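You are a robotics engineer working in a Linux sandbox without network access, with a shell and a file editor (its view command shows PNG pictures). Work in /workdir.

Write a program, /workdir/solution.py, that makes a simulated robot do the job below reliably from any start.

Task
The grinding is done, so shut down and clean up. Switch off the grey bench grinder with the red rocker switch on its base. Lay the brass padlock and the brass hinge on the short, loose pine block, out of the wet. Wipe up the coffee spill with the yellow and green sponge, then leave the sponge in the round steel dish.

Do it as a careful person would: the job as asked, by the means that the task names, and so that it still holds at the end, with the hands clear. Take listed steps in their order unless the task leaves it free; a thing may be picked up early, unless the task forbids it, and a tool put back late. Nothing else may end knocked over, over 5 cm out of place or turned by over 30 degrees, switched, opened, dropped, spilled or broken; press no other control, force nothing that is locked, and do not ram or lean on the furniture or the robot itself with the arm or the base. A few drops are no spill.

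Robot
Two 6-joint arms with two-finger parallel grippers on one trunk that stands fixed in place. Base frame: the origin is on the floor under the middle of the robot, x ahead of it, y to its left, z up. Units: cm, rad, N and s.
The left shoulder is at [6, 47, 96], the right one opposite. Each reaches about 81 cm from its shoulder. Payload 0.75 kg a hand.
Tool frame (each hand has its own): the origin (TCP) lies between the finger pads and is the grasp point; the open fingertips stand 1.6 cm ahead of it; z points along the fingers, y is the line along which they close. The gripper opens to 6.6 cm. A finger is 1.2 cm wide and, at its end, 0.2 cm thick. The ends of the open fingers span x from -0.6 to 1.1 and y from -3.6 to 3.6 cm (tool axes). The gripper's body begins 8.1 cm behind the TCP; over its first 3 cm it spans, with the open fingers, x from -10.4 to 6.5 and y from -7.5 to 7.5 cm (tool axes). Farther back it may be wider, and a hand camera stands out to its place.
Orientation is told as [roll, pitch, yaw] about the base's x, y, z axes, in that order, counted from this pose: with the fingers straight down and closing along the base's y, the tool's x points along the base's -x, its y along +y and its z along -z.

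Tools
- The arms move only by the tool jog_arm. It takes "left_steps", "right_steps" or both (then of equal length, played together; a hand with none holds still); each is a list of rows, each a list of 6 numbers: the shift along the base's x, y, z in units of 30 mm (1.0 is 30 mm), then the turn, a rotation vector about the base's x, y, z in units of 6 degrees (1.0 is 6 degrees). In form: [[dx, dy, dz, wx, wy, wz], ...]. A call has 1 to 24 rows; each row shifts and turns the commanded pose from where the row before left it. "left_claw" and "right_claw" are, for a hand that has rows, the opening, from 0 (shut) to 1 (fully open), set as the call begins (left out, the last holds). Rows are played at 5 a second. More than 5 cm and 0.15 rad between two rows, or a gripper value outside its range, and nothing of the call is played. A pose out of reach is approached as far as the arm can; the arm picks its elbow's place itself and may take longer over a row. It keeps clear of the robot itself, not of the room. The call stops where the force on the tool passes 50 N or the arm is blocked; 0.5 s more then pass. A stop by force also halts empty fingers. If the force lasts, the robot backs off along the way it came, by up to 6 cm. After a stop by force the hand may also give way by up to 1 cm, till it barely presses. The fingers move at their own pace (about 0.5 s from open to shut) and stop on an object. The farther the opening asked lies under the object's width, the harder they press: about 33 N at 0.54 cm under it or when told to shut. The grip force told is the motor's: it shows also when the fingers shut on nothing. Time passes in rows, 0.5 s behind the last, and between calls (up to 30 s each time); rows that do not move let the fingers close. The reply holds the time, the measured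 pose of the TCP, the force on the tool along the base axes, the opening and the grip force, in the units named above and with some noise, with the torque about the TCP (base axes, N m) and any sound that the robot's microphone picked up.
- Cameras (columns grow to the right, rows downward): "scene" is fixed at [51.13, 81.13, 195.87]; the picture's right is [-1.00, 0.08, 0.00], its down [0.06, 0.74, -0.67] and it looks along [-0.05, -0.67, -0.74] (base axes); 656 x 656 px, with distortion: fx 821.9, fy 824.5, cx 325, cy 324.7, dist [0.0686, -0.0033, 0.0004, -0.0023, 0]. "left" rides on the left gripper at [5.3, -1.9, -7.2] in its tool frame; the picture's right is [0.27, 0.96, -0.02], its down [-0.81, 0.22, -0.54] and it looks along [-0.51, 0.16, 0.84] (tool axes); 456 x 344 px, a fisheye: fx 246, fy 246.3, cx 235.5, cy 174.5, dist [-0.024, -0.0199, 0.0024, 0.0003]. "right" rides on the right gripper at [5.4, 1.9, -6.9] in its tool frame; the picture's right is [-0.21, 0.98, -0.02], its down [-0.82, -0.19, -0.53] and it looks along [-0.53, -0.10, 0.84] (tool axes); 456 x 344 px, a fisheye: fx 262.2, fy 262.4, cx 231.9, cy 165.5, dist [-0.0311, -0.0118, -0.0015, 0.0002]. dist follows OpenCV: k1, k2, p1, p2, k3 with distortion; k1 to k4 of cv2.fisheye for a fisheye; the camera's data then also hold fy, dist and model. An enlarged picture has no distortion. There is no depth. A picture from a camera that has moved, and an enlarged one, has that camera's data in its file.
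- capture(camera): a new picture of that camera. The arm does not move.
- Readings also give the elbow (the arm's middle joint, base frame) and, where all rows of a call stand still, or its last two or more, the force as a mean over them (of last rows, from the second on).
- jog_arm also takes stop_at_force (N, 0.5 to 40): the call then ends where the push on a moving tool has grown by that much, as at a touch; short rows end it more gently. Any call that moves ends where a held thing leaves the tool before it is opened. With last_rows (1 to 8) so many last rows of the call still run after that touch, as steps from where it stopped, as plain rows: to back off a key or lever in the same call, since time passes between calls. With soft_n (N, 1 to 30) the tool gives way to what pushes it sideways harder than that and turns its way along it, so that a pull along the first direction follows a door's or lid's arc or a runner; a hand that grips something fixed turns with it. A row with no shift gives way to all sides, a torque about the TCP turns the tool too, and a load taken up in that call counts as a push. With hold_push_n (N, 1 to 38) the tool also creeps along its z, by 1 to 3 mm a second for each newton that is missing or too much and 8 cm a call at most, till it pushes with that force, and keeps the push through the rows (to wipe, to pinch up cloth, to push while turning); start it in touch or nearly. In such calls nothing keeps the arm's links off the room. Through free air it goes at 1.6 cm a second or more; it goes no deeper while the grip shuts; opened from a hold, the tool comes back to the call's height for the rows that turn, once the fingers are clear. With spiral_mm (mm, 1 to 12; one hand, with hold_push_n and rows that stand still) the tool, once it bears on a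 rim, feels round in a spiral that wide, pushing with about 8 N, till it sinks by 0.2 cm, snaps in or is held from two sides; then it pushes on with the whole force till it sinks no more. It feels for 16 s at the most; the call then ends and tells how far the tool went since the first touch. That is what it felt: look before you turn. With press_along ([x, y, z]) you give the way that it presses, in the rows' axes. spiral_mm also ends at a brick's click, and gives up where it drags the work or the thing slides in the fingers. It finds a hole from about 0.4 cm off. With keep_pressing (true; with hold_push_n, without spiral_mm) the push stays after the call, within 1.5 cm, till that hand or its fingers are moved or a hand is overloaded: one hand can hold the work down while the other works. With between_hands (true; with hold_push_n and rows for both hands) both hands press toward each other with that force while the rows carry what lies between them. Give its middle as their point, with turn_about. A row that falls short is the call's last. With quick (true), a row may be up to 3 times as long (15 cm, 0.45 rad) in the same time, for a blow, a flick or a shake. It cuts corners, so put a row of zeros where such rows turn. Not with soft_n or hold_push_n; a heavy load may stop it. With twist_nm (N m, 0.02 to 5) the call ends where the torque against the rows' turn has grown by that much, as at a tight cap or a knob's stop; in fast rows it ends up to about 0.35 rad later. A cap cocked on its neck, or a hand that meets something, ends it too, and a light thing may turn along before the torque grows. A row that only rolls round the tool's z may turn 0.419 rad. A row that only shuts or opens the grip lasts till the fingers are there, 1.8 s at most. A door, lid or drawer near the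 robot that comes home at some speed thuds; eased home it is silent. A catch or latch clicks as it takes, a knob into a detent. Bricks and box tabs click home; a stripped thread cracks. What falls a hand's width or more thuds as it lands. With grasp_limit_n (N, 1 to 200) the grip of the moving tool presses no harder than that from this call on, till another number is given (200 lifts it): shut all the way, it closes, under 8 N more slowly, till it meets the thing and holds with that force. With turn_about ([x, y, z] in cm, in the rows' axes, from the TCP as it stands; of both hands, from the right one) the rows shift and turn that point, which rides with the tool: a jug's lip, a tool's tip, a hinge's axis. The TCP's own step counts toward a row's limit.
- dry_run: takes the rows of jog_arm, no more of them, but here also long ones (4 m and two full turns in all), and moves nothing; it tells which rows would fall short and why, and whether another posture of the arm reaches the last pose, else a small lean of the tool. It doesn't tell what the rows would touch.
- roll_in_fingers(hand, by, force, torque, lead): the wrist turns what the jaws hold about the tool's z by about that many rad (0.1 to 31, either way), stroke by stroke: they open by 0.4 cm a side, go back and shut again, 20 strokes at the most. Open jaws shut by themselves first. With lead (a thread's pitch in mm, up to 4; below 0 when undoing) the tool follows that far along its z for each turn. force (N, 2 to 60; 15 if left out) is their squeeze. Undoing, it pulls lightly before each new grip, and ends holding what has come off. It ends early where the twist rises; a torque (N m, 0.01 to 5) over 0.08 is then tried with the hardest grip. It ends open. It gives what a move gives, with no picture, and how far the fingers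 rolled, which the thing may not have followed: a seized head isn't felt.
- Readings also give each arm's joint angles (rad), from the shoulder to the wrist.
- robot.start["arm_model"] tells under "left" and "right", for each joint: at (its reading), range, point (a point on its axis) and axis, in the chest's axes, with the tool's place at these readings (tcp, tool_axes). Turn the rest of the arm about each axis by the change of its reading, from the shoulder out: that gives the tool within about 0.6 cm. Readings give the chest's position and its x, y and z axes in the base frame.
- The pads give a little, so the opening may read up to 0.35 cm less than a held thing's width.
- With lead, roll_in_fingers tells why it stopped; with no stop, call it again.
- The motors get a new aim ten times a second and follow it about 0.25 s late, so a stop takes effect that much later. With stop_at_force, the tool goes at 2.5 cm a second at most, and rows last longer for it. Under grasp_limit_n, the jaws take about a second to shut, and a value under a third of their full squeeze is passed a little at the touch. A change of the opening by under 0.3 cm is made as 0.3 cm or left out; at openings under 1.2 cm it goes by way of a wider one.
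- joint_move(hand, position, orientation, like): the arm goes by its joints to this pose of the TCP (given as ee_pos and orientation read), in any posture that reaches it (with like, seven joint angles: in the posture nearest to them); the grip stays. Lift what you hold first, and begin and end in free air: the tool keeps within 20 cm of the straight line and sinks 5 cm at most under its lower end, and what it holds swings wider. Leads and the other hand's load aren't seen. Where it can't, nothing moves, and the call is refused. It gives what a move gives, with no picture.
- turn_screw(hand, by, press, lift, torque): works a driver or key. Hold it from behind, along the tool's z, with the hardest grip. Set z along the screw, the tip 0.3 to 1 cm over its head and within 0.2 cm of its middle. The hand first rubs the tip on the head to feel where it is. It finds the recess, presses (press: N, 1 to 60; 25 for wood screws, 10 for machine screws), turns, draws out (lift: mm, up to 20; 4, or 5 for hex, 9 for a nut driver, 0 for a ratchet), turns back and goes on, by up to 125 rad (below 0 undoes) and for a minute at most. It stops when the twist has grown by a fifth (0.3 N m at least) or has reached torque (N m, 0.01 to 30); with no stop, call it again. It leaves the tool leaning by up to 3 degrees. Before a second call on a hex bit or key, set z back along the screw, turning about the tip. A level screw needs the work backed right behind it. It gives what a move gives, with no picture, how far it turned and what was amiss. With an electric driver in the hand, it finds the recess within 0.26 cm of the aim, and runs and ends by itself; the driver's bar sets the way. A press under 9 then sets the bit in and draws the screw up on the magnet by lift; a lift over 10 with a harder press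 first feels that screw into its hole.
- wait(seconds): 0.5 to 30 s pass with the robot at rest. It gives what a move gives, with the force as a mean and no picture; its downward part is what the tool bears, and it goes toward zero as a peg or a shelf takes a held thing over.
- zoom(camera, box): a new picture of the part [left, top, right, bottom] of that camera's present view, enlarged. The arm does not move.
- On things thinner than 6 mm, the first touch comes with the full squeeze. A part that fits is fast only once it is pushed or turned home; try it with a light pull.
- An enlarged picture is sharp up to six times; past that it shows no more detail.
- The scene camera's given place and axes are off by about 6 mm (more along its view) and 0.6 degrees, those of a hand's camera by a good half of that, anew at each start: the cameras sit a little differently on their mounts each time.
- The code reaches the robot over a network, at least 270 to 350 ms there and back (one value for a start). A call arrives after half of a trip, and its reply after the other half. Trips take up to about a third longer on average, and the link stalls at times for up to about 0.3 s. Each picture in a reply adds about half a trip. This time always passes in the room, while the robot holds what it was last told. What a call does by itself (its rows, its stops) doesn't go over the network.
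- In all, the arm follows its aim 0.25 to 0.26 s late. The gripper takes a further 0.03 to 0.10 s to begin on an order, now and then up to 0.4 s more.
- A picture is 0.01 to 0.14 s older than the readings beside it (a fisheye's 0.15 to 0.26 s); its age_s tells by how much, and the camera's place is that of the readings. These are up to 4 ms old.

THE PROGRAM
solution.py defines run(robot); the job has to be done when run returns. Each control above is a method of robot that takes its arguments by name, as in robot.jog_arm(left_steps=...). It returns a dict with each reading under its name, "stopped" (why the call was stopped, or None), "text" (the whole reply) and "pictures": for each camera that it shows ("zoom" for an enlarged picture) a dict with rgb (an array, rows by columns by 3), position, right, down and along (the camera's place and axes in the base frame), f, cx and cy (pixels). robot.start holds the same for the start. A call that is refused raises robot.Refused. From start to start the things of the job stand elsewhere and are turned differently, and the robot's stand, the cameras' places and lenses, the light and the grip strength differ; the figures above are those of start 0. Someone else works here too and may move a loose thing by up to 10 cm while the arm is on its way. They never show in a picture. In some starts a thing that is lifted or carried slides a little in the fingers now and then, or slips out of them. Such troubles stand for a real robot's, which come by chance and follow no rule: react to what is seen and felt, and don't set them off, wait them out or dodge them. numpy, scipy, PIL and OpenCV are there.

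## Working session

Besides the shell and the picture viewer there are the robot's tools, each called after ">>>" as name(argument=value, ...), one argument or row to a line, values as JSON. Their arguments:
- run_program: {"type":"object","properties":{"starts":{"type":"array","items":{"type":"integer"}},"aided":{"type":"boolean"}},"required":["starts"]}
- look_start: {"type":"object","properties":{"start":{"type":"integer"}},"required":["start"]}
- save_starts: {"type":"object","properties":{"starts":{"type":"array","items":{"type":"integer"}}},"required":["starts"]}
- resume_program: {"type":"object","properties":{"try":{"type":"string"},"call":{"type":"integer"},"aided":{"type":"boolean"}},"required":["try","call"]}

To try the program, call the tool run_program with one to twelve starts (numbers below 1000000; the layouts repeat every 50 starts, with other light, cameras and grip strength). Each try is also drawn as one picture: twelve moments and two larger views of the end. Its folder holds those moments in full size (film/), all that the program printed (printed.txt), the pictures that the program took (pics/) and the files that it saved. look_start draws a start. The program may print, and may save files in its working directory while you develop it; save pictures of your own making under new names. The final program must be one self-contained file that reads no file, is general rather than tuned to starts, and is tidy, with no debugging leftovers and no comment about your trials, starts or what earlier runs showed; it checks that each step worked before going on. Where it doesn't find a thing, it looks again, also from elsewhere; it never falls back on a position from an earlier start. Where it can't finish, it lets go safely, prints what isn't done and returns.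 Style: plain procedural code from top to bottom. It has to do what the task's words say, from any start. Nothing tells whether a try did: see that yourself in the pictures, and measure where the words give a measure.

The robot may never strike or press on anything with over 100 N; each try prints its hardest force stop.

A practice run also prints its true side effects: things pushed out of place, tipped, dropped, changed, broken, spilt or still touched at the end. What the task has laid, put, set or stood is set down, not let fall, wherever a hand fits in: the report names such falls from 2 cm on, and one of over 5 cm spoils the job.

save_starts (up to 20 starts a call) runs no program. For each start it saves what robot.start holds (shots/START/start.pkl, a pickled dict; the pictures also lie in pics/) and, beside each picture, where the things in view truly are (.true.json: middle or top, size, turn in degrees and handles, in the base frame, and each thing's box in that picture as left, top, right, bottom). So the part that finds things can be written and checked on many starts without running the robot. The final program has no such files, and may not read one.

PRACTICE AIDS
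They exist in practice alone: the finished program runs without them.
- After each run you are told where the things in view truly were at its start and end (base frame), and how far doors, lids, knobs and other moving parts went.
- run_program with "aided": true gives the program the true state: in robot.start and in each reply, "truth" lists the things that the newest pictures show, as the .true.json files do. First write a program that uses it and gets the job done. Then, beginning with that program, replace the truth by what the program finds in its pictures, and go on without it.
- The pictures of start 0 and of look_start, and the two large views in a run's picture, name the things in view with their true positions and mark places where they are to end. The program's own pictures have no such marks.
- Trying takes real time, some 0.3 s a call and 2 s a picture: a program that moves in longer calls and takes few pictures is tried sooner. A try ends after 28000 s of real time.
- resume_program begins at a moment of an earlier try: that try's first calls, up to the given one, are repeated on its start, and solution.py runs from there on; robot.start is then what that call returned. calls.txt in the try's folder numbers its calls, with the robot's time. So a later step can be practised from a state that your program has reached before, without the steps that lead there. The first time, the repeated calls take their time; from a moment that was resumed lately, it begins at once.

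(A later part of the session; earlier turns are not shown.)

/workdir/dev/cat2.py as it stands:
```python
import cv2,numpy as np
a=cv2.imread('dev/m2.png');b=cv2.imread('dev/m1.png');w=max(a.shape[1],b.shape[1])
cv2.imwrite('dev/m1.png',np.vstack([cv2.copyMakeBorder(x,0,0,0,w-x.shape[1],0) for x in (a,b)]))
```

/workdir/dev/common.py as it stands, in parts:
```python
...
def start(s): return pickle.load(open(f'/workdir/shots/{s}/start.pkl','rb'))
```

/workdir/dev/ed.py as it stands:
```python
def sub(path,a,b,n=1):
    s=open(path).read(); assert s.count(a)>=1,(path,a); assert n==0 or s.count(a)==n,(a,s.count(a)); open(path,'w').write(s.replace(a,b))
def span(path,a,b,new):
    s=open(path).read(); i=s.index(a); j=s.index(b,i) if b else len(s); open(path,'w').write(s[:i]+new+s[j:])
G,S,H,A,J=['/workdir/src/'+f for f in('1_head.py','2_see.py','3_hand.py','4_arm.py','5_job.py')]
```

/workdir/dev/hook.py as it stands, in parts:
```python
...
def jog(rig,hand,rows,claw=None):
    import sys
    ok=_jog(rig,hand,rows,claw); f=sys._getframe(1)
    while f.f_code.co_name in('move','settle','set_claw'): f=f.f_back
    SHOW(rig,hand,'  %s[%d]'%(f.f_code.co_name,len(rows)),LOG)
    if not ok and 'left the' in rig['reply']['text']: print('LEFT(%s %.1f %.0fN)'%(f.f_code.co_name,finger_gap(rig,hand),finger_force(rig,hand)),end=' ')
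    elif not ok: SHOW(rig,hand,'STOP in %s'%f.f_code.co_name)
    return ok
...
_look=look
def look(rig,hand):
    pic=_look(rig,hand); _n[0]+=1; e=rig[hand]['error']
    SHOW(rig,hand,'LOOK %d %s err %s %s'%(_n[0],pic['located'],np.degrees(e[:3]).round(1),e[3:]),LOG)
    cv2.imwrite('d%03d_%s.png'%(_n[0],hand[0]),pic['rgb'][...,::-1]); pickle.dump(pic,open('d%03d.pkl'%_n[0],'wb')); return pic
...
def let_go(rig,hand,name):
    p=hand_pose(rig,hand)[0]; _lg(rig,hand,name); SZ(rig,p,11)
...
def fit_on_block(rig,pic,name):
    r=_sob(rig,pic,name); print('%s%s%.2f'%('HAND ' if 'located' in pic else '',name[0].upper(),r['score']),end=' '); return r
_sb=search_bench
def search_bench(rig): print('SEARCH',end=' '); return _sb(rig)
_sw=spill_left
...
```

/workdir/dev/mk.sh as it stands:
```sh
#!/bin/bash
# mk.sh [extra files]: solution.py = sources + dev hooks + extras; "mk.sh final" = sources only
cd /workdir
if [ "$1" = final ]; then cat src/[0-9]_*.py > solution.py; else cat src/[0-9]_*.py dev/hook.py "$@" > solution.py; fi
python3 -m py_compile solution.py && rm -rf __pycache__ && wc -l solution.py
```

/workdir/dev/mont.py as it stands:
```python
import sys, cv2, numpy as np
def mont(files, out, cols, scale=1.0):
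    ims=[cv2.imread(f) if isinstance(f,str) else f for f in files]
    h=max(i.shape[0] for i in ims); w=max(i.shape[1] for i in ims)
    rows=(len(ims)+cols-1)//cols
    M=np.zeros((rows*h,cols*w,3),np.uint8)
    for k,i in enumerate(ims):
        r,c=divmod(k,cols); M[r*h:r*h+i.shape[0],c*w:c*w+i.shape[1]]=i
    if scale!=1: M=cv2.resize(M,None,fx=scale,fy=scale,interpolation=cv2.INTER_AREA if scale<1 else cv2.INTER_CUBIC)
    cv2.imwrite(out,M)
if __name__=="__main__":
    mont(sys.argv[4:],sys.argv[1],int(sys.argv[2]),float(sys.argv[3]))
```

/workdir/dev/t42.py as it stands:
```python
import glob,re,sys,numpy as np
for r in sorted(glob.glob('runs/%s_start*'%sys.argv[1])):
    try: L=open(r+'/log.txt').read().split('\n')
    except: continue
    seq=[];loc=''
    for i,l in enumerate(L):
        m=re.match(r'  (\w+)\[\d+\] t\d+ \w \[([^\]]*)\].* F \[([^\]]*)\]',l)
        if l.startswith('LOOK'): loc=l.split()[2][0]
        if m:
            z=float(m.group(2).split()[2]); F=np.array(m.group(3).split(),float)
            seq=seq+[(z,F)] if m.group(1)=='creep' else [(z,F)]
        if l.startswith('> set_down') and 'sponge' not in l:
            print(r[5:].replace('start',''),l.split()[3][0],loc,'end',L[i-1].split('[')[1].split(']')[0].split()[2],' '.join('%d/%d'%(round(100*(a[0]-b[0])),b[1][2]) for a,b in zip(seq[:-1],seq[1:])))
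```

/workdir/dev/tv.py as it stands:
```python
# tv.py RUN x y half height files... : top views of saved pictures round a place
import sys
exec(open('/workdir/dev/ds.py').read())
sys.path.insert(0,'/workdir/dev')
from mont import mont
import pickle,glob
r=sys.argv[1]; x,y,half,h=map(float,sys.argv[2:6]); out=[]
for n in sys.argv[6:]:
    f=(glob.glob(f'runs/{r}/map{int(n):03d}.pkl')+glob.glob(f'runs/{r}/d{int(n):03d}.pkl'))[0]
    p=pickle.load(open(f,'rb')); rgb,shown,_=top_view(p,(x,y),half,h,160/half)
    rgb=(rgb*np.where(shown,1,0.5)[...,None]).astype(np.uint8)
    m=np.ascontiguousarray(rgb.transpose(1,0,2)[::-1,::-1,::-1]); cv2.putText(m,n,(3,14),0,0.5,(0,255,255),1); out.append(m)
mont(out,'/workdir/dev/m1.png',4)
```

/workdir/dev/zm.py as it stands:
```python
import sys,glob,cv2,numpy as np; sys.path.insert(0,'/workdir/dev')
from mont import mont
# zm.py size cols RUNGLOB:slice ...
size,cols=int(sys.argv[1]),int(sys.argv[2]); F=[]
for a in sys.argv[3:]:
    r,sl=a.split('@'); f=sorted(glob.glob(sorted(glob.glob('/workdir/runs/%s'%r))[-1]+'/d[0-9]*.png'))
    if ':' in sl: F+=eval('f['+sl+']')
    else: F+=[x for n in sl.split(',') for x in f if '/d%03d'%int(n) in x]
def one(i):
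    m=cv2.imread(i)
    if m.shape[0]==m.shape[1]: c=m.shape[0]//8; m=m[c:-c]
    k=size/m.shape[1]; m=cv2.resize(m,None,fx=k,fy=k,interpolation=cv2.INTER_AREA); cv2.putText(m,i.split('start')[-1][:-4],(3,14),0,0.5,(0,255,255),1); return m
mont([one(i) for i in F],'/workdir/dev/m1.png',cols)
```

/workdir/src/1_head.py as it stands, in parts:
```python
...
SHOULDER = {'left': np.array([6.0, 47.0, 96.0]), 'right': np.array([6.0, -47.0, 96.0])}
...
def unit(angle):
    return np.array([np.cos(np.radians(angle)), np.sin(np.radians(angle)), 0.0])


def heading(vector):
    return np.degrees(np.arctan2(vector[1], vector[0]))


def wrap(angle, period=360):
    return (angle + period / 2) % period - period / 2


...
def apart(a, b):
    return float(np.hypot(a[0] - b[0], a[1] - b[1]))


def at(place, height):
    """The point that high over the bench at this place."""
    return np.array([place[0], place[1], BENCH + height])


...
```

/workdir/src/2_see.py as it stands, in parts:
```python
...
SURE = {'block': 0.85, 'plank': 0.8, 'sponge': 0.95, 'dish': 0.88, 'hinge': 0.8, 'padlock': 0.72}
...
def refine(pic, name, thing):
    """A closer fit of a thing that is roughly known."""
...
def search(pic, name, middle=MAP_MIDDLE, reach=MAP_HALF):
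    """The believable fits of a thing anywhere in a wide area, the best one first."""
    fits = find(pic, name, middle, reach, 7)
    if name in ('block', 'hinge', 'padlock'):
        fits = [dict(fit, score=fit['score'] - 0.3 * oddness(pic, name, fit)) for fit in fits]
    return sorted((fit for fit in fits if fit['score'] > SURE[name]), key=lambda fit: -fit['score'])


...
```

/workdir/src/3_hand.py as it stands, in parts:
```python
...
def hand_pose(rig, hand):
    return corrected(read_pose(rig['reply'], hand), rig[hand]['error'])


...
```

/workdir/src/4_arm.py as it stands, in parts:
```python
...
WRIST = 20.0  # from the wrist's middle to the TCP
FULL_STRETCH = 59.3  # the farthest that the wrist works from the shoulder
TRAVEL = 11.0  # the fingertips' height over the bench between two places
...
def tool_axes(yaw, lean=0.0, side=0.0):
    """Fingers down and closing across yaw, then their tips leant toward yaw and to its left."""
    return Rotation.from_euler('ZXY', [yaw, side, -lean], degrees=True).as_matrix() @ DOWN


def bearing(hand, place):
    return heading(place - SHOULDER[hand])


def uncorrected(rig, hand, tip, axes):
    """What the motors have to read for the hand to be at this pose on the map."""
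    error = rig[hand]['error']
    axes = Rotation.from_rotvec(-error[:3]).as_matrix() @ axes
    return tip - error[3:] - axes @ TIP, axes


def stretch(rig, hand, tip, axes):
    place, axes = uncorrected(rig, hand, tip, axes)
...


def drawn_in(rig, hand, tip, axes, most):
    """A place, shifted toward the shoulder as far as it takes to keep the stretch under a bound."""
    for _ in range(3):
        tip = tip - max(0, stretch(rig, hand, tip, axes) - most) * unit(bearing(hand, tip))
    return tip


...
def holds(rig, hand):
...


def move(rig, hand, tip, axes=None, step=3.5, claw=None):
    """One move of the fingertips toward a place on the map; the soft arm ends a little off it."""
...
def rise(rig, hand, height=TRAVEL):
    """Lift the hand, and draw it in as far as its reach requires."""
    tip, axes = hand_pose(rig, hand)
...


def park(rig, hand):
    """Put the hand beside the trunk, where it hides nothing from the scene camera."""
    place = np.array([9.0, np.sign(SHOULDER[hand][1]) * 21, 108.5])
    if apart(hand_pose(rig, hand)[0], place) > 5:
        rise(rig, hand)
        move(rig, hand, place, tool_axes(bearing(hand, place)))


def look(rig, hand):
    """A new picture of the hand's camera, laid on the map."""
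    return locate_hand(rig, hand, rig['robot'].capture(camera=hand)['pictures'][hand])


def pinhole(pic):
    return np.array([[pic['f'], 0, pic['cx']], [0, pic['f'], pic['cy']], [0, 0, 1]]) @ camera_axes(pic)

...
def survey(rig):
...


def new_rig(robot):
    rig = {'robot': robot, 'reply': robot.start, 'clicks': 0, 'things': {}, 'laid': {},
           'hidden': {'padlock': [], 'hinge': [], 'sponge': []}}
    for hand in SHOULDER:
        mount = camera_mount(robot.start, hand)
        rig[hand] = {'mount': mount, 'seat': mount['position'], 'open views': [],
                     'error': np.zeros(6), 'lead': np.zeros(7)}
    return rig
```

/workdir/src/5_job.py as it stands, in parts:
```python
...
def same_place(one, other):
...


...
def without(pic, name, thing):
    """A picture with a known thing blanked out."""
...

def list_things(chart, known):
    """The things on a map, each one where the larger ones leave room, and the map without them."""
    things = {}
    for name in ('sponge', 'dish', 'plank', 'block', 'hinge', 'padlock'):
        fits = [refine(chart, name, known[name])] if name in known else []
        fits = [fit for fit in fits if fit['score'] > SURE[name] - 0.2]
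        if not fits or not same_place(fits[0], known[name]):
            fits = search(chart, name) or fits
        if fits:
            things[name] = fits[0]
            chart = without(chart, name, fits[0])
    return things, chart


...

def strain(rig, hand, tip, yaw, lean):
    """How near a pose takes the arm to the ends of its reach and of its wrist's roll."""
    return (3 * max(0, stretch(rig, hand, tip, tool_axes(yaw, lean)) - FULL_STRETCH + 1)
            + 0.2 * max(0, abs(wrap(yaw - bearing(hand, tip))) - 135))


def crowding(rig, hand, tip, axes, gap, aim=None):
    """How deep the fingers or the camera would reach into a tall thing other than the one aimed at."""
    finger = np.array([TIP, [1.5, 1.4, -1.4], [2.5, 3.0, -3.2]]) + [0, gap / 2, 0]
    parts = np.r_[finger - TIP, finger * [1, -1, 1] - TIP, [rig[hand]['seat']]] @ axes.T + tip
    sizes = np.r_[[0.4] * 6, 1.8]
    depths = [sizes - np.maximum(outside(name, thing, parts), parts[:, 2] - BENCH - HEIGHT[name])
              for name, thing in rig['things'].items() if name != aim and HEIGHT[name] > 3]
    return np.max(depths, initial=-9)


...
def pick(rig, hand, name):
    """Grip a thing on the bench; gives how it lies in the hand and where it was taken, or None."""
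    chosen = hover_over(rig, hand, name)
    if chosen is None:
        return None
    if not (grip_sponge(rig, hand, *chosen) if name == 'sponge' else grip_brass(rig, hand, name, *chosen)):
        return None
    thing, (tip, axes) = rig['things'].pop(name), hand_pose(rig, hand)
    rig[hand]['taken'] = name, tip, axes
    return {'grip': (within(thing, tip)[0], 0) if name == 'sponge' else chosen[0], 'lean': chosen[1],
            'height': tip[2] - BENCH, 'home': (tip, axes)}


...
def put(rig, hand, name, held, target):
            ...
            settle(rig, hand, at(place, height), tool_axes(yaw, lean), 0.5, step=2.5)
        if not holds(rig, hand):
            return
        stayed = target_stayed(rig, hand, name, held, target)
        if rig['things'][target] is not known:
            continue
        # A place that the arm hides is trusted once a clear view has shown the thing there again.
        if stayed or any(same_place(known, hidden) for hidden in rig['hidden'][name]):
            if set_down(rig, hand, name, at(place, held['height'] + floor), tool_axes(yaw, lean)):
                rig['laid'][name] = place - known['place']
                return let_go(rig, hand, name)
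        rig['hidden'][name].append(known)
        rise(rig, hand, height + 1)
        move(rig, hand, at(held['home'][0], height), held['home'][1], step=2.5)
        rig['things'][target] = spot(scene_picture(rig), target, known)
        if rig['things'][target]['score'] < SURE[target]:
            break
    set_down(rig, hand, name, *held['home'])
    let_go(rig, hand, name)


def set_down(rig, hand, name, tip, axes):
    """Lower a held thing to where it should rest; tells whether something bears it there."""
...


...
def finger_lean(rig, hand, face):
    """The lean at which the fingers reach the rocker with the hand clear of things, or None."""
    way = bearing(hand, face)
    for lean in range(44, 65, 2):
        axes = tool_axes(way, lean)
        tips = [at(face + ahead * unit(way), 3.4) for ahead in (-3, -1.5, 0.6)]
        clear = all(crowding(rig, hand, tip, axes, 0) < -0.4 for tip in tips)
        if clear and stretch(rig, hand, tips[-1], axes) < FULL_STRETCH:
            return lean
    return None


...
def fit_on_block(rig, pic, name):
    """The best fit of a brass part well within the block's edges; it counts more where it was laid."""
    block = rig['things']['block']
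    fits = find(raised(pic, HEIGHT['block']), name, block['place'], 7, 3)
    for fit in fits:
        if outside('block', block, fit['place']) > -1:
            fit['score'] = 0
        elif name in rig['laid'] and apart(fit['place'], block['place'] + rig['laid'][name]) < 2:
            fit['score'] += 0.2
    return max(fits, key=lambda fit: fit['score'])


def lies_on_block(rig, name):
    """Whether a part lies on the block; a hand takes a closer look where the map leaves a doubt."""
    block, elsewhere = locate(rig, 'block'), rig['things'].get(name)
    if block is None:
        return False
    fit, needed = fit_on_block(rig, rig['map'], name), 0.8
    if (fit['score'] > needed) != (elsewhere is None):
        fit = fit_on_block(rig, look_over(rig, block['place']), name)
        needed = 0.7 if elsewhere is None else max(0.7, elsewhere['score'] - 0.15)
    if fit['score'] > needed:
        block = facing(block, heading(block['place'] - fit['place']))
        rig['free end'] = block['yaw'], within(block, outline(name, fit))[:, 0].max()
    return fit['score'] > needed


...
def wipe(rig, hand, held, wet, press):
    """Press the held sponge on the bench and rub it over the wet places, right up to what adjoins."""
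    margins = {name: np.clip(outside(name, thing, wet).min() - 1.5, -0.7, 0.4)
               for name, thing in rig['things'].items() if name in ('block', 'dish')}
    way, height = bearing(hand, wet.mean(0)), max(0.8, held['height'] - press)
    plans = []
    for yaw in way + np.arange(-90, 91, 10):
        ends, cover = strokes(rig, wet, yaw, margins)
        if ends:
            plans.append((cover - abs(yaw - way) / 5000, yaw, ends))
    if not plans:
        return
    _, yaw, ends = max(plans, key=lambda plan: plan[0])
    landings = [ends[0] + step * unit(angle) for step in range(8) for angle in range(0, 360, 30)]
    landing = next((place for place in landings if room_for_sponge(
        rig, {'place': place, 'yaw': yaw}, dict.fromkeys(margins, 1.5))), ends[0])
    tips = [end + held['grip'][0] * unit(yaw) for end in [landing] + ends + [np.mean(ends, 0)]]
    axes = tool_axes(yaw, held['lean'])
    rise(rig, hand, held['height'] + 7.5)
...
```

```bash
cd /workdir; cat > solution.py <<'E'
import numpy as np
def show(r):
    print(r['left_ee_pos'],r['left_orientation'],r['left_joint angles'],[l[:300] for l in r['text'].split('\n') if not l.startswith(('time_s','left_','right_','chest'))])
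def run(robot):
    show(robot.start)
    for p,o in (([9,21,110],[0,0,-1.45]),([38,29,118],[0,-0.9,-0.51])):
        try:
            show(robot.joint_move(hand='left',position=p,orientation=o,like=robot.start['arm_model']['left']['at'] if 'arm_model' in robot.start else [0.188,-0.281,0,1.525,0,1.908,0.187]))
        except robot.Refused as e: print('refused',e)
E
```

```text
(no output)
```

>>> resume_program(
  try="037_start26",
  call=323,
)

```text
start 26: the program ran to its end; ended at 537 s after 2 calls; force stops 0; side effects: none; picture: runs/039_start26/film.png
truly, at the start (base frame, cm): bench grinder switch middle [85.8, 32.0, 88.4], turned to 7.0 degrees (shut -7.0, open 7.0); padlock middle [46.7, 81.8, 86.3], turned -54.0 degrees; pine block middle [36.7, 66.7, 87.8], turned -174.0 degrees; hinge middle [32.0, 87.4, 85.9], turned 170.0 degrees; sponge middle [64.8, 22.3, 87.2]; steel parts dish middle [73.1, 40.7, 87.8], turned -32.0 degrees
truly, at the end (base frame, cm): bench grinder switch middle [85.8, 32.0, 88.4], turned to -7.0 degrees (shut -7.0, open 7.0); padlock middle [40.3, 67.8, 90.7], turned 4.0 degrees; pine block middle [36.1, 66.7, 87.8], turned -175.0 degrees; hinge middle [31.2, 66.4, 90.3], turned -175.0 degrees; sponge middle [72.2, 39.5, 87.6]; steel parts dish middle [72.1, 39.8, 87.8], turned -41.0 degrees
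truly, parts that move: bench grinder switch turns from -7 (shut) to 7 (open) degrees: 7 at the start, -7 to 7 on the way, -7 at the end; right workbench drawer slides from 0 (shut) to 515 (open) mm: 0 at the start, 0 to 0 on the way, 0 at the end
[43.27, 23.48, 105.63] [0.032, -0.419, -0.805] [0.527, 0.007, 0.0, 1.635, -3.051, -1.091, 2.845] ["left joints allow a turn about the tool's z of: [5.76, -0.175]"]
[9.11, 20.88, 108.94] [0.007, 0.031, -1.445] [1.457, -0.293, 0.0, 1.78, -0.007, 1.686, 0.01] []
[38.29, 28.73, 117.12] [0.002, -0.874, -0.517] [0.517, -0.457, 0.0, 1.881, -0.002, 0.843, 0.0] []
```

```bash
cd /workdir && cat > /tmp/e.py <<'E'
exec(open('dev/ed.py').read())
sub(A,"FULL_STRETCH = 59.3","ARM_LENGTH = 60.6  # from the shoulder to the wrist, in two nearly equal links\nFULL_STRETCH = 59.3")
sub(A,'def drawn_in(','''def wrist_bend(rig, hand, tip, axes):
    """How much more steeply than the forearm the tool points down; near zero the wrist may flip."""
    place, axes = uncorrected(rig, hand, tip, axes)
    wrist = place - WRIST * axes[:, 2] - SHOULDER[hand]
    length = np.linalg.norm(wrist)
    forearm = np.arccos(min(1, length / ARM_LENGTH)) - np.arcsin(wrist[2] / length)
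    return np.degrees(np.arctan2(-axes[2, 2], axes[:, 2] @ unit(heading(wrist))) - forearm)


def drawn_in(''')
span(A,'def park(','def look(','''def park(rig, hand):
    """Put the hand beside the trunk, where it hides nothing, and right its wrist if that flipped."""
    robot, place = rig['robot'], np.array([9.0, np.sign(SHOULDER[hand][1]) * 21, 108.5])
    way = bearing(hand, place)
    if apart(hand_pose(rig, hand)[0], place) > 5:
        rise(rig, hand)
        move(rig, hand, place, tool_axes(way))
    if abs(rig['reply'][hand + '_joint angles'][4]) > 2:
        with suppress(robot.Refused):
            rig['reply'] = robot.joint_move(
                hand=hand, position=place.tolist(), orientation=[0, 0, float(np.radians(way))],
                like=robot.start[hand + '_joint angles'])


''')
sub(G,"import cv2\n","from contextlib import suppress\n\nimport cv2\n")
span(J,'def strain(','def crowding','''def strain(rig, hand, tip, yaw, lean):
    """How near a pose takes the arm to the end of its reach, or its wrist to a flip or its stop."""
    axes = tool_axes(yaw, lean)
    return (3 * max(0, stretch(rig, hand, tip, axes) - FULL_STRETCH + 1)
            + 0.5 * max(0, 16 - wrist_bend(rig, hand, tip, axes))
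            + 0.2 * max(0, abs(wrap(yaw - bearing(hand, tip))) - 135))


''')
sub(J,"""            plans.append((cover - abs(yaw - way) / 5000, yaw, ends))
""","""            effort = max(strain(rig, hand, at(end, height), yaw, held['lean']) for end in ends)
            plans.append((cover - effort / 50 - abs(yaw - way) / 5000, yaw, ends))
""")
sub(J,"""        if clear and stretch(rig, hand, tips[-1], axes) < FULL_STRETCH:
""","""        bent = wrist_bend(rig, hand, tips[0], axes) > 0
        if clear and bent and stretch(rig, hand, tips[-1], axes) < FULL_STRETCH:
""")
sub('dev/hook.py',"""    if not ok and 'left the'""","""    if 'out of reach' in rig['reply']['text']: print('SHORT(%s)'%f.f_code.co_name,end=' ')
    q=rig['reply'][hand+'_joint angles']
    if abs(q[4])>1.6: print('Q5(%s %.1f)'%(f.f_code.co_name,q[4]),end=' ')
    if not ok and 'left the'""")
E
python3 /tmp/e.py; dev/mk.sh; cp -r src dev/src_v3
```

```text
1572 solution.py
```

>>> run_program(
  starts=[26,23,24,27,29,31,32,39],
)

```text
start 26: the program ran to its end; ended at 399 s after 240 calls; force stops 0; side effects: none; picture: runs/040_start26/film.png
truly, at the start (base frame, cm): bench grinder switch middle [85.8, 32.0, 88.4], turned to 7.0 degrees (shut -7.0, open 7.0); padlock middle [46.7, 81.8, 86.3], turned -54.0 degrees; pine block middle [36.7, 66.7, 87.8], turned -174.0 degrees; hinge middle [32.0, 87.4, 85.9], turned 170.0 degrees; sponge middle [64.8, 22.3, 87.2]; steel parts dish middle [73.1, 40.7, 87.8], turned -32.0 degrees
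truly, at the end (base frame, cm): bench grinder switch middle [85.8, 32.0, 88.4], turned to -7.0 degrees (shut -7.0, open 7.0); padlock middle [40.9, 67.9, 90.7], turned 5.0 degrees; pine block middle [36.3, 66.6, 87.8], turned -174.0 degrees; hinge middle [31.0, 66.3, 90.3], turned -175.0 degrees; sponge middle [71.8, 40.3, 87.6]; steel parts dish middle [72.1, 40.2, 87.8], turned -39.0 degrees
truly, parts that move: bench grinder switch turns from -7 (shut) to 7 (open) degrees: 7 at the start, -7 to 7 on the way, -7 at the end; bench grinder wheels turns from 0 (shut) to 180 (open) degrees: 550242 at the start, 550242 to 1.3422e+06 on the way, 1.3422e+06 at the end; driver chuck turns from 0 (shut) to 360 (open) degrees: 0 at the start, 0 to 0 on the way, 0 at the end; driver trigger slides from 0 (shut) to 7 (open) mm: -0 at the start, -0 to -0 on the way, -0 at the end; driver pack gauge button slides from 0 (shut) to 2 (open) mm: -0 at the start, -0 to -0 on the way, -0 at the end; right started screw slides from 0 (shut) to 22 (open) mm: 0 at the start, 0 to 0 on the way, 0 at the end
dish1 P0.40 l:pad T1 P0.92 H0.41 l:hin T1 H1.29 |2.5/4 3.5/4 LEFT(grip_sponge 3.5 8N) l:spo wet0 T1 g0.00 wet0 wet0 P0.93 H1.30 All done.

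start 23: the program ran to its end; ended at 395 s after 245 calls; force stops 0; side effects: none; picture: runs/040_start23/film.png
truly, at the start (base frame, cm): bench grinder switch middle [79.6, -33.0, 89.5], turned to 7.0 degrees (shut -7.0, open 7.0); padlock middle [49.6, 18.2, 87.5], turned -134.0 degrees; pine block middle [42.3, 4.6, 88.9], turned 19.0 degrees; hinge middle [37.2, 29.0, 87.1], turned -24.0 degrees; sponge middle [48.2, -34.2, 88.4]; steel parts dish middle [67.5, -26.7, 89.0], turned -68.0 degrees; sanding block middle [60.4, 5.9, 88.2], turned 5.0 degrees; thick screw middle [59.6, 25.9, 87.0], turned 57.0 degrees; bench charger plug middle [63.3, -2.5, 87.4], turned -96.0 degrees; steel plate middle [46.1, 41.3, 87.1], turned -110.0 degrees; bench battery charger middle [66.9, 16.7, 89.2], turned -88.0 degrees
truly, at the end (base frame, cm): bench grinder switch middle [79.6, -33.0, 89.5], turned to -7.0 degrees (shut -7.0, open 7.0); padlock middle [47.4, 5.3, 91.9], turned -163.0 degrees; pine block middle [42.9, 4.8, 88.9], turned 19.0 degrees; hinge middle [37.6, 2.8, 91.5], turned -160.0 degrees; sponge middle [66.7, -26.4, 88.8]; steel parts dish middle [66.6, -26.0, 89.0], turned -63.0 degrees
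truly, parts that move: bench grinder switch turns from -7 (shut) to 7 (open) degrees: 7 at the start, -7 to 7 on the way, -7 at the end; bench grinder wheels turns from 0 (shut) to 180 (open) degrees: 539435 at the start, 539435 to 1.25618e+06 on the way, 1.25618e+06 at the end; driver chuck turns from 0 (shut) to 360 (open) degrees: 0 at the start, 0 to 0 on the way, 0 at the end; driver trigger slides from 0 (shut) to 7 (open) mm: -0 at the start, -0 to -0 on the way, -0 at the end; right started screw slides from 0 (shut) to 22 (open) mm: 0 at the start, 0 to 0 on the way, 0 at the end; driver pack gauge button slides from 0 (shut) to 2 (open) mm: -0 at the start, -0 to -0 on the way, -0 at the end; middle started screw slides from 0 (shut) to 22 (open) mm: 0 at the start, 0 to 0 on the way, 0 at the end
dish1 P0.29 l:pad T1 P1.20 H0.43 l:hin T1 H1.21 |2.7/0 4.0/-3 r:spo wet0 T1 g0.29 g0.24 g0.00 wet0 wet0 P1.19 H1.21 All done.

start 24: the program ran to its end; ended at 380 s after 231 calls; force stops 0; side effects: none; picture: runs/040_start24/film.png
truly, at the start (base frame, cm): bench grinder switch middle [81.4, -28.1, 88.4], turned to 7.0 degrees (shut -7.0, open 7.0); padlock middle [40.7, 24.5, 86.4], turned -154.0 degrees; pine block middle [35.9, 1.0, 87.8], turned 113.0 degrees; hinge middle [25.9, 25.3, 86.0], turned -172.0 degrees; sponge middle [51.7, -24.1, 87.3]; steel parts dish middle [70.7, -24.0, 87.9], turned -7.0 degrees; sanding block middle [55.7, 7.4, 87.1], turned -7.0 degrees; thick screw middle [48.3, 25.3, 85.9], turned -20.0 degrees; steel plate middle [32.1, 39.5, 86.0], turned -73.0 degrees; bench battery charger middle [60.4, 18.8, 88.1], turned -79.0 degrees; bench charger plug middle [60.8, -4.3, 86.3], turned -68.0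 degrees; driver chuck middle [62.4, 29.5, 104.6], turned to 0.0 degrees (shut 0.0, open 360.0); thick screw middle [48.4, 37.8, 85.9], turned -119.0 degrees; thick screw middle [53.5, 36.3, 85.9], turned 9.0 degrees
truly, at the end (base frame, cm): bench grinder switch middle [81.4, -28.1, 88.5], turned to -7.0 degrees (shut -7.0, open 7.0); padlock middle [38.6, -2.3, 90.8], turned -83.0 degrees; pine block middle [35.9, 1.4, 87.8], turned 113.0 degrees; hinge middle [35.0, 3.9, 90.4], turned -69.0 degrees; sponge middle [70.0, -23.6, 87.7]; steel parts dish middle [69.8, -23.7, 87.9], turned -2.0 degrees; steel plate middle [32.1, 39.5, 86.0], turned -73.0 degrees
truly, parts that move: bench grinder switch turns from -7 (shut) to 7 (open) degrees: 7 at the start, -7 to 7 on the way, -7 at the end; driver chuck turns from 0 (shut) to 360 (open) degrees: 0 at the start, 0 to 0 on the way, 0 at the end; bench grinder wheels turns from 0 (shut) to 180 (open) degrees: 542523 at the start, 542523 to 1.22602e+06 on the way, 1.22602e+06 at the end; right started screw slides from 0 (shut) to 22 (open) mm: 0 at the start, 0 to 0 on the way, 0 at the end; middle started screw slides from 0 (shut) to 22 (open) mm: 0 at the start, 0 to 0 on the way, 0 at the end; driver trigger slides from 0 (shut) to 7 (open) mm: -0 at the start, -0 to -0 on the way, -0 at the end; driver pack gauge button slides from 0 (shut) to 2 (open) mm: -0 at the start, -0 to -0 on the way, -0 at the end
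dish1 P0.33 l:pad T1 P1.36 H0.49 l:hin T1 H1.35 |2.5/0 4.3/-0 LEFT(grip_sponge 3.8 8N) r:spo wet0 T1 g0.00 wet0 wet0 P1.36 H1.35 All done.

start 27: the program ran to its end; ended at 419 s after 246 calls; force stops 0; side effects: none; picture: runs/040_start27/film.png
truly, at the start (base frame, cm): bench grinder switch middle [82.7, -28.3, 87.8], turned to 7.0 degrees (shut -7.0, open 7.0); padlock middle [51.8, 18.0, 85.8], turned 171.0 degrees; pine block middle [44.8, 8.0, 87.2], turned -125.0 degrees; hinge middle [42.9, 32.0, 85.4], turned -159.0 degrees; sponge middle [34.0, -32.0, 86.7]; steel parts dish middle [69.1, -14.9, 87.3], turned 136.0 degrees; bench charger plug middle [63.7, 3.7, 85.7], turned -102.0 degrees; sanding block middle [64.8, 10.3, 86.5], turned -6.0 degrees
truly, at the end (base frame, cm): bench grinder switch middle [82.7, -28.3, 87.9], turned to -7.0 degrees (shut -7.0, open 7.0); padlock middle [43.0, 3.6, 90.2], turned -125.0 degrees; pine block middle [44.8, 8.0, 87.2], turned -125.0 degrees; hinge middle [46.4, 9.4, 89.8], turned -125.0 degrees; sponge middle [60.5, -8.4, 87.1]; steel parts dish middle [60.3, -8.3, 87.3], turned 149.0 degrees
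truly, parts that move: bench grinder switch turns from -7 (shut) to 7 (open) degrees: 7 at the start, -7 to 7 on the way, -7 at the end; bench grinder wheels turns from 0 (shut) to 180 (open) degrees: 544410 at the start, 544410 to 1.96156e+06 on the way, 1.96156e+06 at the end; driver chuck turns from 0 (shut) to 360 (open) degrees: 0 at the start, 0 to 0 on the way, 0 at the end; driver trigger slides from 0 (shut) to 7 (open) mm: -0 at the start, -0 to -0 on the way, -0 at the end; driver pack gauge button slides from 0 (shut) to 2 (open) mm: -0 at the start, -0 to -0 on the way, -0 at the end
dish0 dish1 P0.40 l:pad T1 P1.11 H0.00 l:hin T1 LEFT(creep 0.0 26N) H1.03 |2.0/-1 4.1/-0 r:spo LEFT(rise 3.5 9N) wet0 T1 g0.00 wet0 wet0 P1.12 H1.04 All done.

start 29: the program ran to its end; ended at 434 s after 247 calls; force stops 0; side effects: none; picture: runs/040_start29/film.png
truly, at the start (base frame, cm): bench grinder switch middle [84.5, -24.6, 88.6], turned to 7.0 degrees (shut -7.0, open 7.0); padlock middle [46.8, 19.7, 86.6], turned 172.0 degrees; pine block middle [39.0, 7.1, 88.0], turned 5.0 degrees; hinge middle [34.3, 30.3, 86.2], turned -148.0 degrees; sponge middle [44.3, -32.6, 87.5]; steel parts dish middle [66.2, -24.0, 88.1], turned -109.0 degrees; sanding block middle [59.8, 10.6, 87.3], turned 14.0 degrees; thick screw middle [50.4, 32.6, 86.2], turned 1.0 degrees; steel plate middle [39.0, 42.8, 86.2], turned -121.0 degrees; bench charger plug middle [64.4, 0.4, 86.5], turned -85.0 degrees; thick screw middle [52.2, 37.9, 86.2], turned -4.0 degrees; bench battery charger middle [64.5, 22.7, 88.3], turned -80.0 degrees; measuring jug middle [72.5, -66.6, 97.1], turned -75.0 degrees
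truly, at the end (base frame, cm): bench grinder switch middle [84.5, -24.6, 88.7], turned to -7.0 degrees (shut -7.0, open 7.0); padlock middle [43.5, 6.9, 91.0], turned -177.0 degrees; pine block middle [39.0, 7.1, 88.0], turned 5.0 degrees; hinge middle [34.6, 6.6, 90.6], turned -175.0 degrees; sponge middle [72.0, -19.8, 87.9]; steel parts dish middle [71.8, -19.9, 88.1], turned -102.0 degrees; steel plate middle [39.0, 42.8, 86.2], turned -121.0 degrees
truly, parts that move: bench grinder switch turns from -7 (shut) to 7 (open) degrees: 7 at the start, -7 to 7 on the way, -7 at the end; bench grinder wheels turns from 0 (shut) to 180 (open) degrees: 650928 at the start, 650928 to 1.82525e+06 on the way, 1.82525e+06 at the end; driver chuck turns from 0 (shut) to 360 (open) degrees: 0 at the start, 0 to 0 on the way, 0 at the end; driver pack gauge button slides from 0 (shut) to 2 (open) mm: -0 at the start, -0 to -0 on the way, -0 at the end; driver trigger slides from 0 (shut) to 7 (open) mm: -0 at the start, -0 to -0 on the way, -0 at the end; right started screw slides from 0 (shut) to 22 (open) mm: 0 at the start, 0 to 0 on the way, 0 at the end
dish0 dish1 P0.31 l:pad T1 P1.18 H0.51 l:hin T1 H1.22 |2.0/-1 3.6/-1 LEFT(grip_sponge 3.7 7N) r:spo wet0 T1 g0.01 wet0 wet0 P1.19 H1.23 All done.

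start 31: the program ran to its end; ended at 388 s after 224 calls; force stops 0; side effects: none; picture: runs/040_start31/film.png
truly, at the start (base frame, cm): bench grinder switch middle [81.3, -26.6, 88.4], turned to 7.0 degrees (shut -7.0, open 7.0); padlock middle [29.9, 29.4, 86.4], turned -179.0 degrees; pine block middle [43.2, 1.9, 87.8], turned 85.0 degrees; hinge middle [40.5, 18.7, 86.0], turned 11.0 degrees; sponge middle [35.0, -30.8, 87.2]; steel parts dish middle [68.6, -16.8, 87.8], turned 145.0 degrees; thick screw middle [45.0, 30.4, 85.9], turned 19.0 degrees; thick screw middle [50.3, 26.1, 85.9], turned 66.0 degrees; sanding block middle [56.6, 8.1, 87.1], turned 4.0 degrees; bench battery charger middle [59.5, 19.9, 88.1], turned -78.0 degrees; bench charger plug middle [57.5, 1.2, 86.3], turned -82.0 degrees; driver chuck middle [59.5, 34.4, 104.6], turned to 0.0 degrees (shut 0.0, open 360.0); thick screw middle [49.8, 40.9, 85.9], turned -25.0 degrees; steel plate middle [39.1, 45.5, 86.0], turned -130.0 degrees; driver trigger middle [66.3, 33.8, 100.2], slid to -0.0 (shut 0.0, open 0.7); cordless driver middle [68.5, 33.6, 98.6], turned 85.0 degrees
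truly, at the end (base frame, cm): bench grinder switch middle [81.3, -26.6, 88.4], turned to -7.0 degrees (shut -7.0, open 7.0); padlock middle [42.3, -2.5, 90.8], turned 85.0 degrees; pine block middle [43.2, 1.9, 87.8], turned 85.0 degrees; hinge middle [43.8, 6.8, 90.4], turned 85.0 degrees; sponge middle [68.7, -17.9, 87.6]; steel parts dish middle [68.7, -17.6, 87.8], turned 145.0 degrees; thick screw middle [45.0, 30.4, 85.9], turned 19.0 degrees
truly, parts that move: bench grinder switch turns from -7 (shut) to 7 (open) degrees: 7 at the start, -7 to 7 on the way, -7 at the end; driver chuck turns from 0 (shut) to 360 (open) degrees: 0 at the start, 0 to 0 on the way, 0 at the end; driver trigger slides from 0 (shut) to 7 (open) mm: -0 at the start, -0 to -0 on the way, -0 at the end; bench grinder wheels turns from 0 (shut) to 180 (open) degrees: 571684 at the start, 571684 to 1.16467e+06 on the way, 1.16467e+06 at the end; right started screw slides from 0 (shut) to 22 (open) mm: 0 at the start, 0 to 0 on the way, 0 at the end; middle started screw slides from 0 (shut) to 22 (open) mm: 0 at the start, 0 to 0 on the way, 0 at the end; driver pack gauge button slides from 0 (shut) to 2 (open) mm: -0 at the start, -0 to -0 on the way, -0 at the end
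P0.00 l:pad T1 P1.15 H0.48 l:hin T1 H1.19 |2.5/3 3.5/-3 4.4/-1 r:spo wet0 T1 g0.37 g0.11 g0.00 wet0 wet0 P1.15 H1.19 All done.

start 32: the program ran to its end; ended at 413 s after 251 calls; force stops 0; side effects: none; picture: runs/040_start32/film.png
truly, at the start (base frame, cm): bench grinder switch middle [83.5, -20.7, 88.9], turned to 7.0 degrees (shut -7.0, open 7.0); padlock middle [48.0, 24.3, 86.9], turned 1.0 degrees; pine block middle [40.4, 12.7, 88.3], turned 14.0 degrees; hinge middle [31.5, 29.8, 86.5], turned 11.0 degrees; sponge middle [41.8, -22.4, 87.7]; steel parts dish middle [61.0, -7.3, 88.3], turned 132.0 degrees; thick screw middle [46.9, 32.2, 86.4], turned 42.0 degrees; sanding block middle [58.3, 13.6, 87.6], turned 5.0 degrees; steel plate middle [34.2, 45.2, 86.5], turned -106.0 degrees; bench charger plug middle [59.6, 8.8, 86.8], turned -82.0 degrees; bench battery charger middle [61.0, 25.5, 88.6], turned -77.0 degrees; thick screw middle [50.5, 40.0, 86.4], turned -34.0 degrees; driver chuck middle [61.3, 39.4, 105.1], turned to 0.0 degrees (shut 0.0, open 360.0); measuring jug middle [71.8, -58.6, 97.3], turned -8.0 degrees; thick screw middle [51.2, 45.7, 86.4], turned -82.0 degrees; driver trigger middle [67.9, 41.1, 100.7], slid to -0.0 (shut 0.0, open 0.7)
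truly, at the end (base frame, cm): bench grinder switch middle [83.5, -20.7, 88.9], turned to -7.0 degrees (shut -7.0, open 7.0); padlock middle [44.8, 14.3, 91.3], turned 12.0 degrees; pine block middle [40.5, 12.7, 88.3], turned 14.0 degrees; hinge middle [38.6, 12.1, 90.9], turned 13.0 degrees; sponge middle [61.2, -7.2, 88.1]; steel parts dish middle [61.0, -7.3, 88.3], turned 134.0 degrees; steel plate middle [34.2, 45.2, 86.5], turned -106.0 degrees
truly, parts that move: bench grinder switch turns from -7 (shut) to 7 (open) degrees: 7 at the start, -7 to 7 on the way, -7 at the end; driver chuck turns from 0 (shut) to 360 (open) degrees: 0 at the start, 0 to 0 on the way, 0 at the end; driver trigger slides from 0 (shut) to 7 (open) mm: -0 at the start, -0 to -0 on the way, -0 at the end; bench grinder wheels turns from 0 (shut) to 180 (open) degrees: 635148 at the start, 635148 to 1.48268e+06 on the way, 1.48268e+06 at the end; driver pack gauge button slides from 0 (shut) to 2 (open) mm: -0 at the start, -0 to -0 on the way, -0 at the end; right started screw slides from 0 (shut) to 22 (open) mm: 0 at the start, 0 to 0 on the way, 0 at the end; middle started screw slides from 0 (shut) to 22 (open) mm: 0 at the start, 0 to 0 on the way, 0 at the end
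dish1 P0.31 l:pad T1 P1.18 H0.45 l:hin T1 H1.26 |1.9/-9 1.9/-8 |3.0/4 4.2/-0 r:spo wet0 T1 g0.00 wet0 wet0 P1.17 H1.25 All done.

start 39: the program ran to its end; ended at 554 s after 301 calls; force stops 0; side effects: none; picture: runs/040_start39/film.png
truly, at the start (base frame, cm): bench grinder switch middle [83.1, 22.4, 88.5], turned to 7.0 degrees (shut -7.0, open 7.0); padlock middle [46.9, 64.9, 86.5], turned -23.0 degrees; pine block middle [31.6, 49.8, 87.9], turned -121.0 degrees; hinge middle [43.4, 55.6, 86.0], turned 25.0 degrees; sponge middle [43.4, 13.6, 87.3]; steel parts dish middle [62.0, 36.5, 87.9], turned -6.0 degrees; sanding block middle [55.3, 54.9, 87.2], turned 20.0 degrees; bench charger plug middle [64.2, 46.5, 86.4], turned -86.0 degrees; bench battery charger middle [59.4, 68.0, 88.2], turned -75.0 degrees
truly, at the end (base frame, cm): bench grinder switch middle [83.1, 22.4, 88.5], turned to -7.0 degrees (shut -7.0, open 7.0); padlock middle [34.9, 53.2, 90.9], turned -121.0 degrees; pine block middle [31.6, 49.7, 87.9], turned -121.0 degrees; hinge middle [30.6, 48.1, 90.4], turned 60.0 degrees; sponge middle [61.2, 36.3, 87.7]; steel parts dish middle [61.0, 36.2, 87.9], turned -23.0 degrees
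truly, parts that move: bench grinder switch turns from -7 (shut) to 7 (open) degrees: 7 at the start, -7 to 7 on the way, -7 at the end; bench grinder wheels turns from 0 (shut) to 180 (open) degrees: 544410 at the start, 544410 to 1.44534e+06 on the way, 1.44534e+06 at the end; driver trigger slides from 0 (shut) to 7 (open) mm: -0 at the start, -0 to -0 on the way, -0 at the end; driver chuck turns from 0 (shut) to 360 (open) degrees: 0 at the start, 0 to 0 on the way, 0 at the end; driver pack gauge button slides from 0 (shut) to 2 (open) mm: -0 at the start, -0 to -0 on the way, -0 at the end; right workbench drawer slides from 0 (shut) to 515 (open) mm: 0 at the start, 0 to 0 on the way, 0 at the end
dish1 P0.51 l:pad T1 P1.32 H0.78 l:hin T1 H1.09 HAND H0.72 |2.5/-4 4.4/-2 l:spo wet0 T1 g0.00 wet0 wet0 P1.31 H1.09 HAND H0.68 l:hin FAIL H1.09 HAND H0.70 l:hin FAIL H1.09 HAND H0.70 SEARCH l:hin FAIL H1.09 HAND H0.76 All done.
```

```bash
cd /workdir; grep -E "SURVEY|take_stock" runs/040_start39/log.txt | while read l; do echo "$l" | grep -oE "SURVEY.*|(hin|pad)=\{[^}]*\}" | tr '\n' ' '; done; echo; grep -E "spot hinge" runs/040_start39/log.txt | tail -3; grep -A1 "look_over" runs/040_start39/log.txt | grep LOOK | cut -c1-14 | tr '\n' ' '; python3 dev/t44.py 040;  python3 dev/t42.py 040 | awk '{printf "%s%s %s  ", $1,$2,$5}'; grep -B3 -A3 "left the" runs/040_start27/log.txt | head -8 | cut -c1-130
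```

```text
SURVEY 1 hin={pla=[43.2 56.  86. ] yaw=115.30 siz=0.94 sco=1.05} pad={pla=[47.3 64.4 86. ] yaw=66.00 siz=0.98 sco=1.30} SURVEY 9 hin={pla=[43.2 56.  86. ] yaw=114.00 siz=0.92 sco=1.13} pad={pla=[47.3 64.4 86. ] yaw=66.00 siz=0.98 sco=1.31} SURVEY 19 hin={pla=[43.2 56.  86. ] yaw=114.00 siz=0.92 sco=1.14} SURVEY 29 hin={pla=[57.5 56.  86. ] yaw=20.00 siz=1.06 sco=0.82} SURVEY 45 hin={pla=[57.5 56.  86. ] yaw=20.00 siz=1.06 sco=0.95} SURVEY 49 hin={pla=[57.5 56.  86. ] yaw=20.00 siz=1.06 sco=0.95} SURVEY 52 hin={pla=[57.5 56.  86. ] yaw=20.00 siz=1.06 sco=0.94} SURVEY 63 hin={pla=[57.5 56.  86. ] yaw=20.00 siz=1.06 sco=0.82} 
> spot hinge -> {pla=[53.9 55.2 86. ] yaw=108.70 siz=0.98 sco=0.58}
> spot hinge -> {pla=[53.9 55.2 86. ] yaw=108.70 siz=0.98 sco=0.59}
> spot hinge -> {pla=[21.8 41.4 86. ] yaw=96.00 siz=1.00 sco=0.35}
LOOK 30 True e LOOK 31 True e LOOK 46 True e LOOK 47 True e LOOK 50 True e LOOK 53 True e LOOK 64 True e T 23p 0.6(-28) 23h 0.8(-138) 24p 0.5(72) 24h 0.7(104) 26p 0.1(58) 26h 0.4(15) 27p 0.5(63) 27h 0.4(33) 29p 0.1(10) 31p 0.2(-95) 31h 0.2(73) 32h 0.2(1) 39p 0.4(-98) 39h 0.7(34)
F 29h 0.4(-27) 32p 0.1(11)
040_23p 0.19  040_23h 0.07  040_24p 0.06  040_24h 0.02  040_26p 0.23  040_26h 0.39  040_27p 0.15  040_27h 0.69  040_29p -0.06  040_29h -0.  040_31p 0.93  040_31h -0.01  040_32p 0.11  040_32h -0.04  040_39p -0.12  040_39h -0.08    creep[2] t239 l [46.89 10.48  5.86] r54.8 ylS [-36.2  24.8  -0.2] W48.2 F [ 2. -4.  5.] gap 0.66 33.0 
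  creep[2] t240 l [46.94 10.55  5.66] r54.8 ylS [-36.1  25.2   0.3] W48.0 F [ 3. -4.  6.] gap 0.66 33.1 
  creep[3] t241 l [47.03 10.41  5.43] r55.0 ylS [-36.1  25.2   0. ] W48.1 F [-12.  12.  -0.] gap 0.66 32.9 
  creep[3] t243 l [46.99 10.49  5.42] r54.9 ylS [-35.6  25.3  -0.3] W47.9 F [-1.  1.  2.] gap 0.0 25.9 ['stopped in row 3 (left ha
> creep ended [0.03 0.03 0.69] clicks 1
> set_down left hinge -> False
  rise[4] t246 l [46.93 10.49  7.28] r54.8 ylS [-35.7  24.5  -0.1] W48.8 F [ 1. -2. -7.] gap 0.0 25.3 
--
```

```bash
cd /workdir && python3 dev/tv.py 040_start39 45 53 20 0.2 19 29 45 30; python3 dev/t42.py 040 | grep 31; ls runs/040_start31/*_z.png | head -5 | tr '\n' ' '; cp dev/m1.png dev/m2.png; python3 dev/zm.py 320 4 '040_start39@30,48' '040_start31@14,15'; python3 dev/cat2.py
```

```text
040_23 h T end 0.07 35/5 -10/0 11/-5 31/5 30/6 25/6 45/1 4/5 2/10
040_24 p T end 0.06 80/0 31/-1 45/4 16/4 -9/-5 35/2 48/4 0/4 0/4
040_31 p T end 0.93 9/-1 8/1 2/-1 8/-4 -3/4 1/6 0/-1
040_31 h T end -0.01 56/0 2/4 27/1 19/6 42/5 35/2 1/6 2/0
040_32 h T end -0.04 33/0 4/5 23/-1 38/6 31/6 39/4 12/9 -1/1
runs/040_start31/d006_z.png runs/040_start31/d010_z.png runs/040_start31/d014_z.png runs/040_start31/d015_z.png runs/040_start31/d020_z.png 
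```

View /workdir/dev/m1.png

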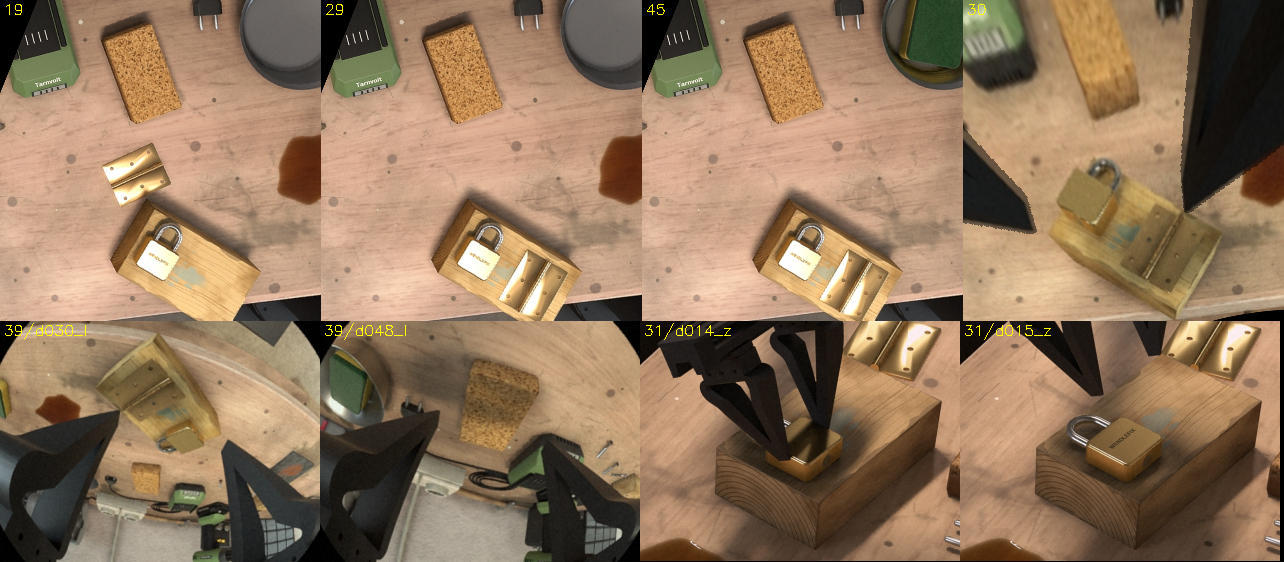

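```bash
cd /workdir && cat > /tmp/e.py <<'E'
exec(open('dev/ed.py').read())
span(J,'def list_things','def search_bench','''def look_alike(rig, name, fit):
    """Whether a fit already showed on the map while the thing itself was taken from elsewhere."""
    earlier = rig['map without'].get(name)
    return earlier is not None and refine(earlier, name, fit)['score'] > fit['score'] - 0.1


def take_stock(rig):
    """Make a new map and find the things on it, each one where the larger ones leave room."""
    survey(rig)
    chart, known, things = rig['map'], rig['things'], {}
    for name in ('sponge', 'dish', 'plank', 'block', 'hinge', 'padlock'):
        fits = [refine(chart, name, known[name])] if name in known else []
        fits = [fit for fit in fits if fit['score'] > SURE[name] - 0.2]
        if not fits or not same_place(fits[0], known[name]):
            fits = [fit for fit in search(chart, name) if not look_alike(rig, name, fit)] or fits
        if fits:
            things[name] = fits[0]
            chart = without(chart, name, fits[0])
    rig.update({'things': things, 'charted': dict(things), 'bare map': chart})


''')
sub(J,"""    rig[hand]['taken'] = name, tip, axes
    return {""","""    rig[hand]['taken'] = name, tip, axes
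    rig['map without'][name] = without(rig['bare map'], name, thing)
    return {""")
sub(A,"""'things': {}, 'laid': {},
           'hidden'""","""'things': {}, 'laid': {},
           'map without': {}, 'hidden'""")
sub(J,"""            if set_down(rig, hand, name, at(place, held['height'] + floor), tool_axes(yaw, lean)):
                rig['laid'][name] = place - known['place']
                return let_go(rig, hand, name)
""","""            rig['laid'][name] = place - known['place']
            borne = set_down(rig, hand, name, at(place, held['height'] + floor), tool_axes(yaw, lean))
            if borne or not holds(rig, hand):
                return let_go(rig, hand, name)
            del rig['laid'][name]
""")
sub(J,"fit['score'] += 0.2\n    return max","fit['score'] += 0.3\n    return max")
sub(J,"fit_on_block(rig, rig['map'], name), 0.8","fit_on_block(rig, rig['map'], name), 0.9")
sub(J,"needed = 0.7 if elsewhere is None else max(0.7, elsewhere['score'] - 0.15)","needed = 0.75 if elsewhere is None else max(0.85, elsewhere['score'] - 0.1)")
E
python3 /tmp/e.py; dev/mk.sh; grep -n "list_things" dev/*.py | head
```

```text
1576 solution.py
```

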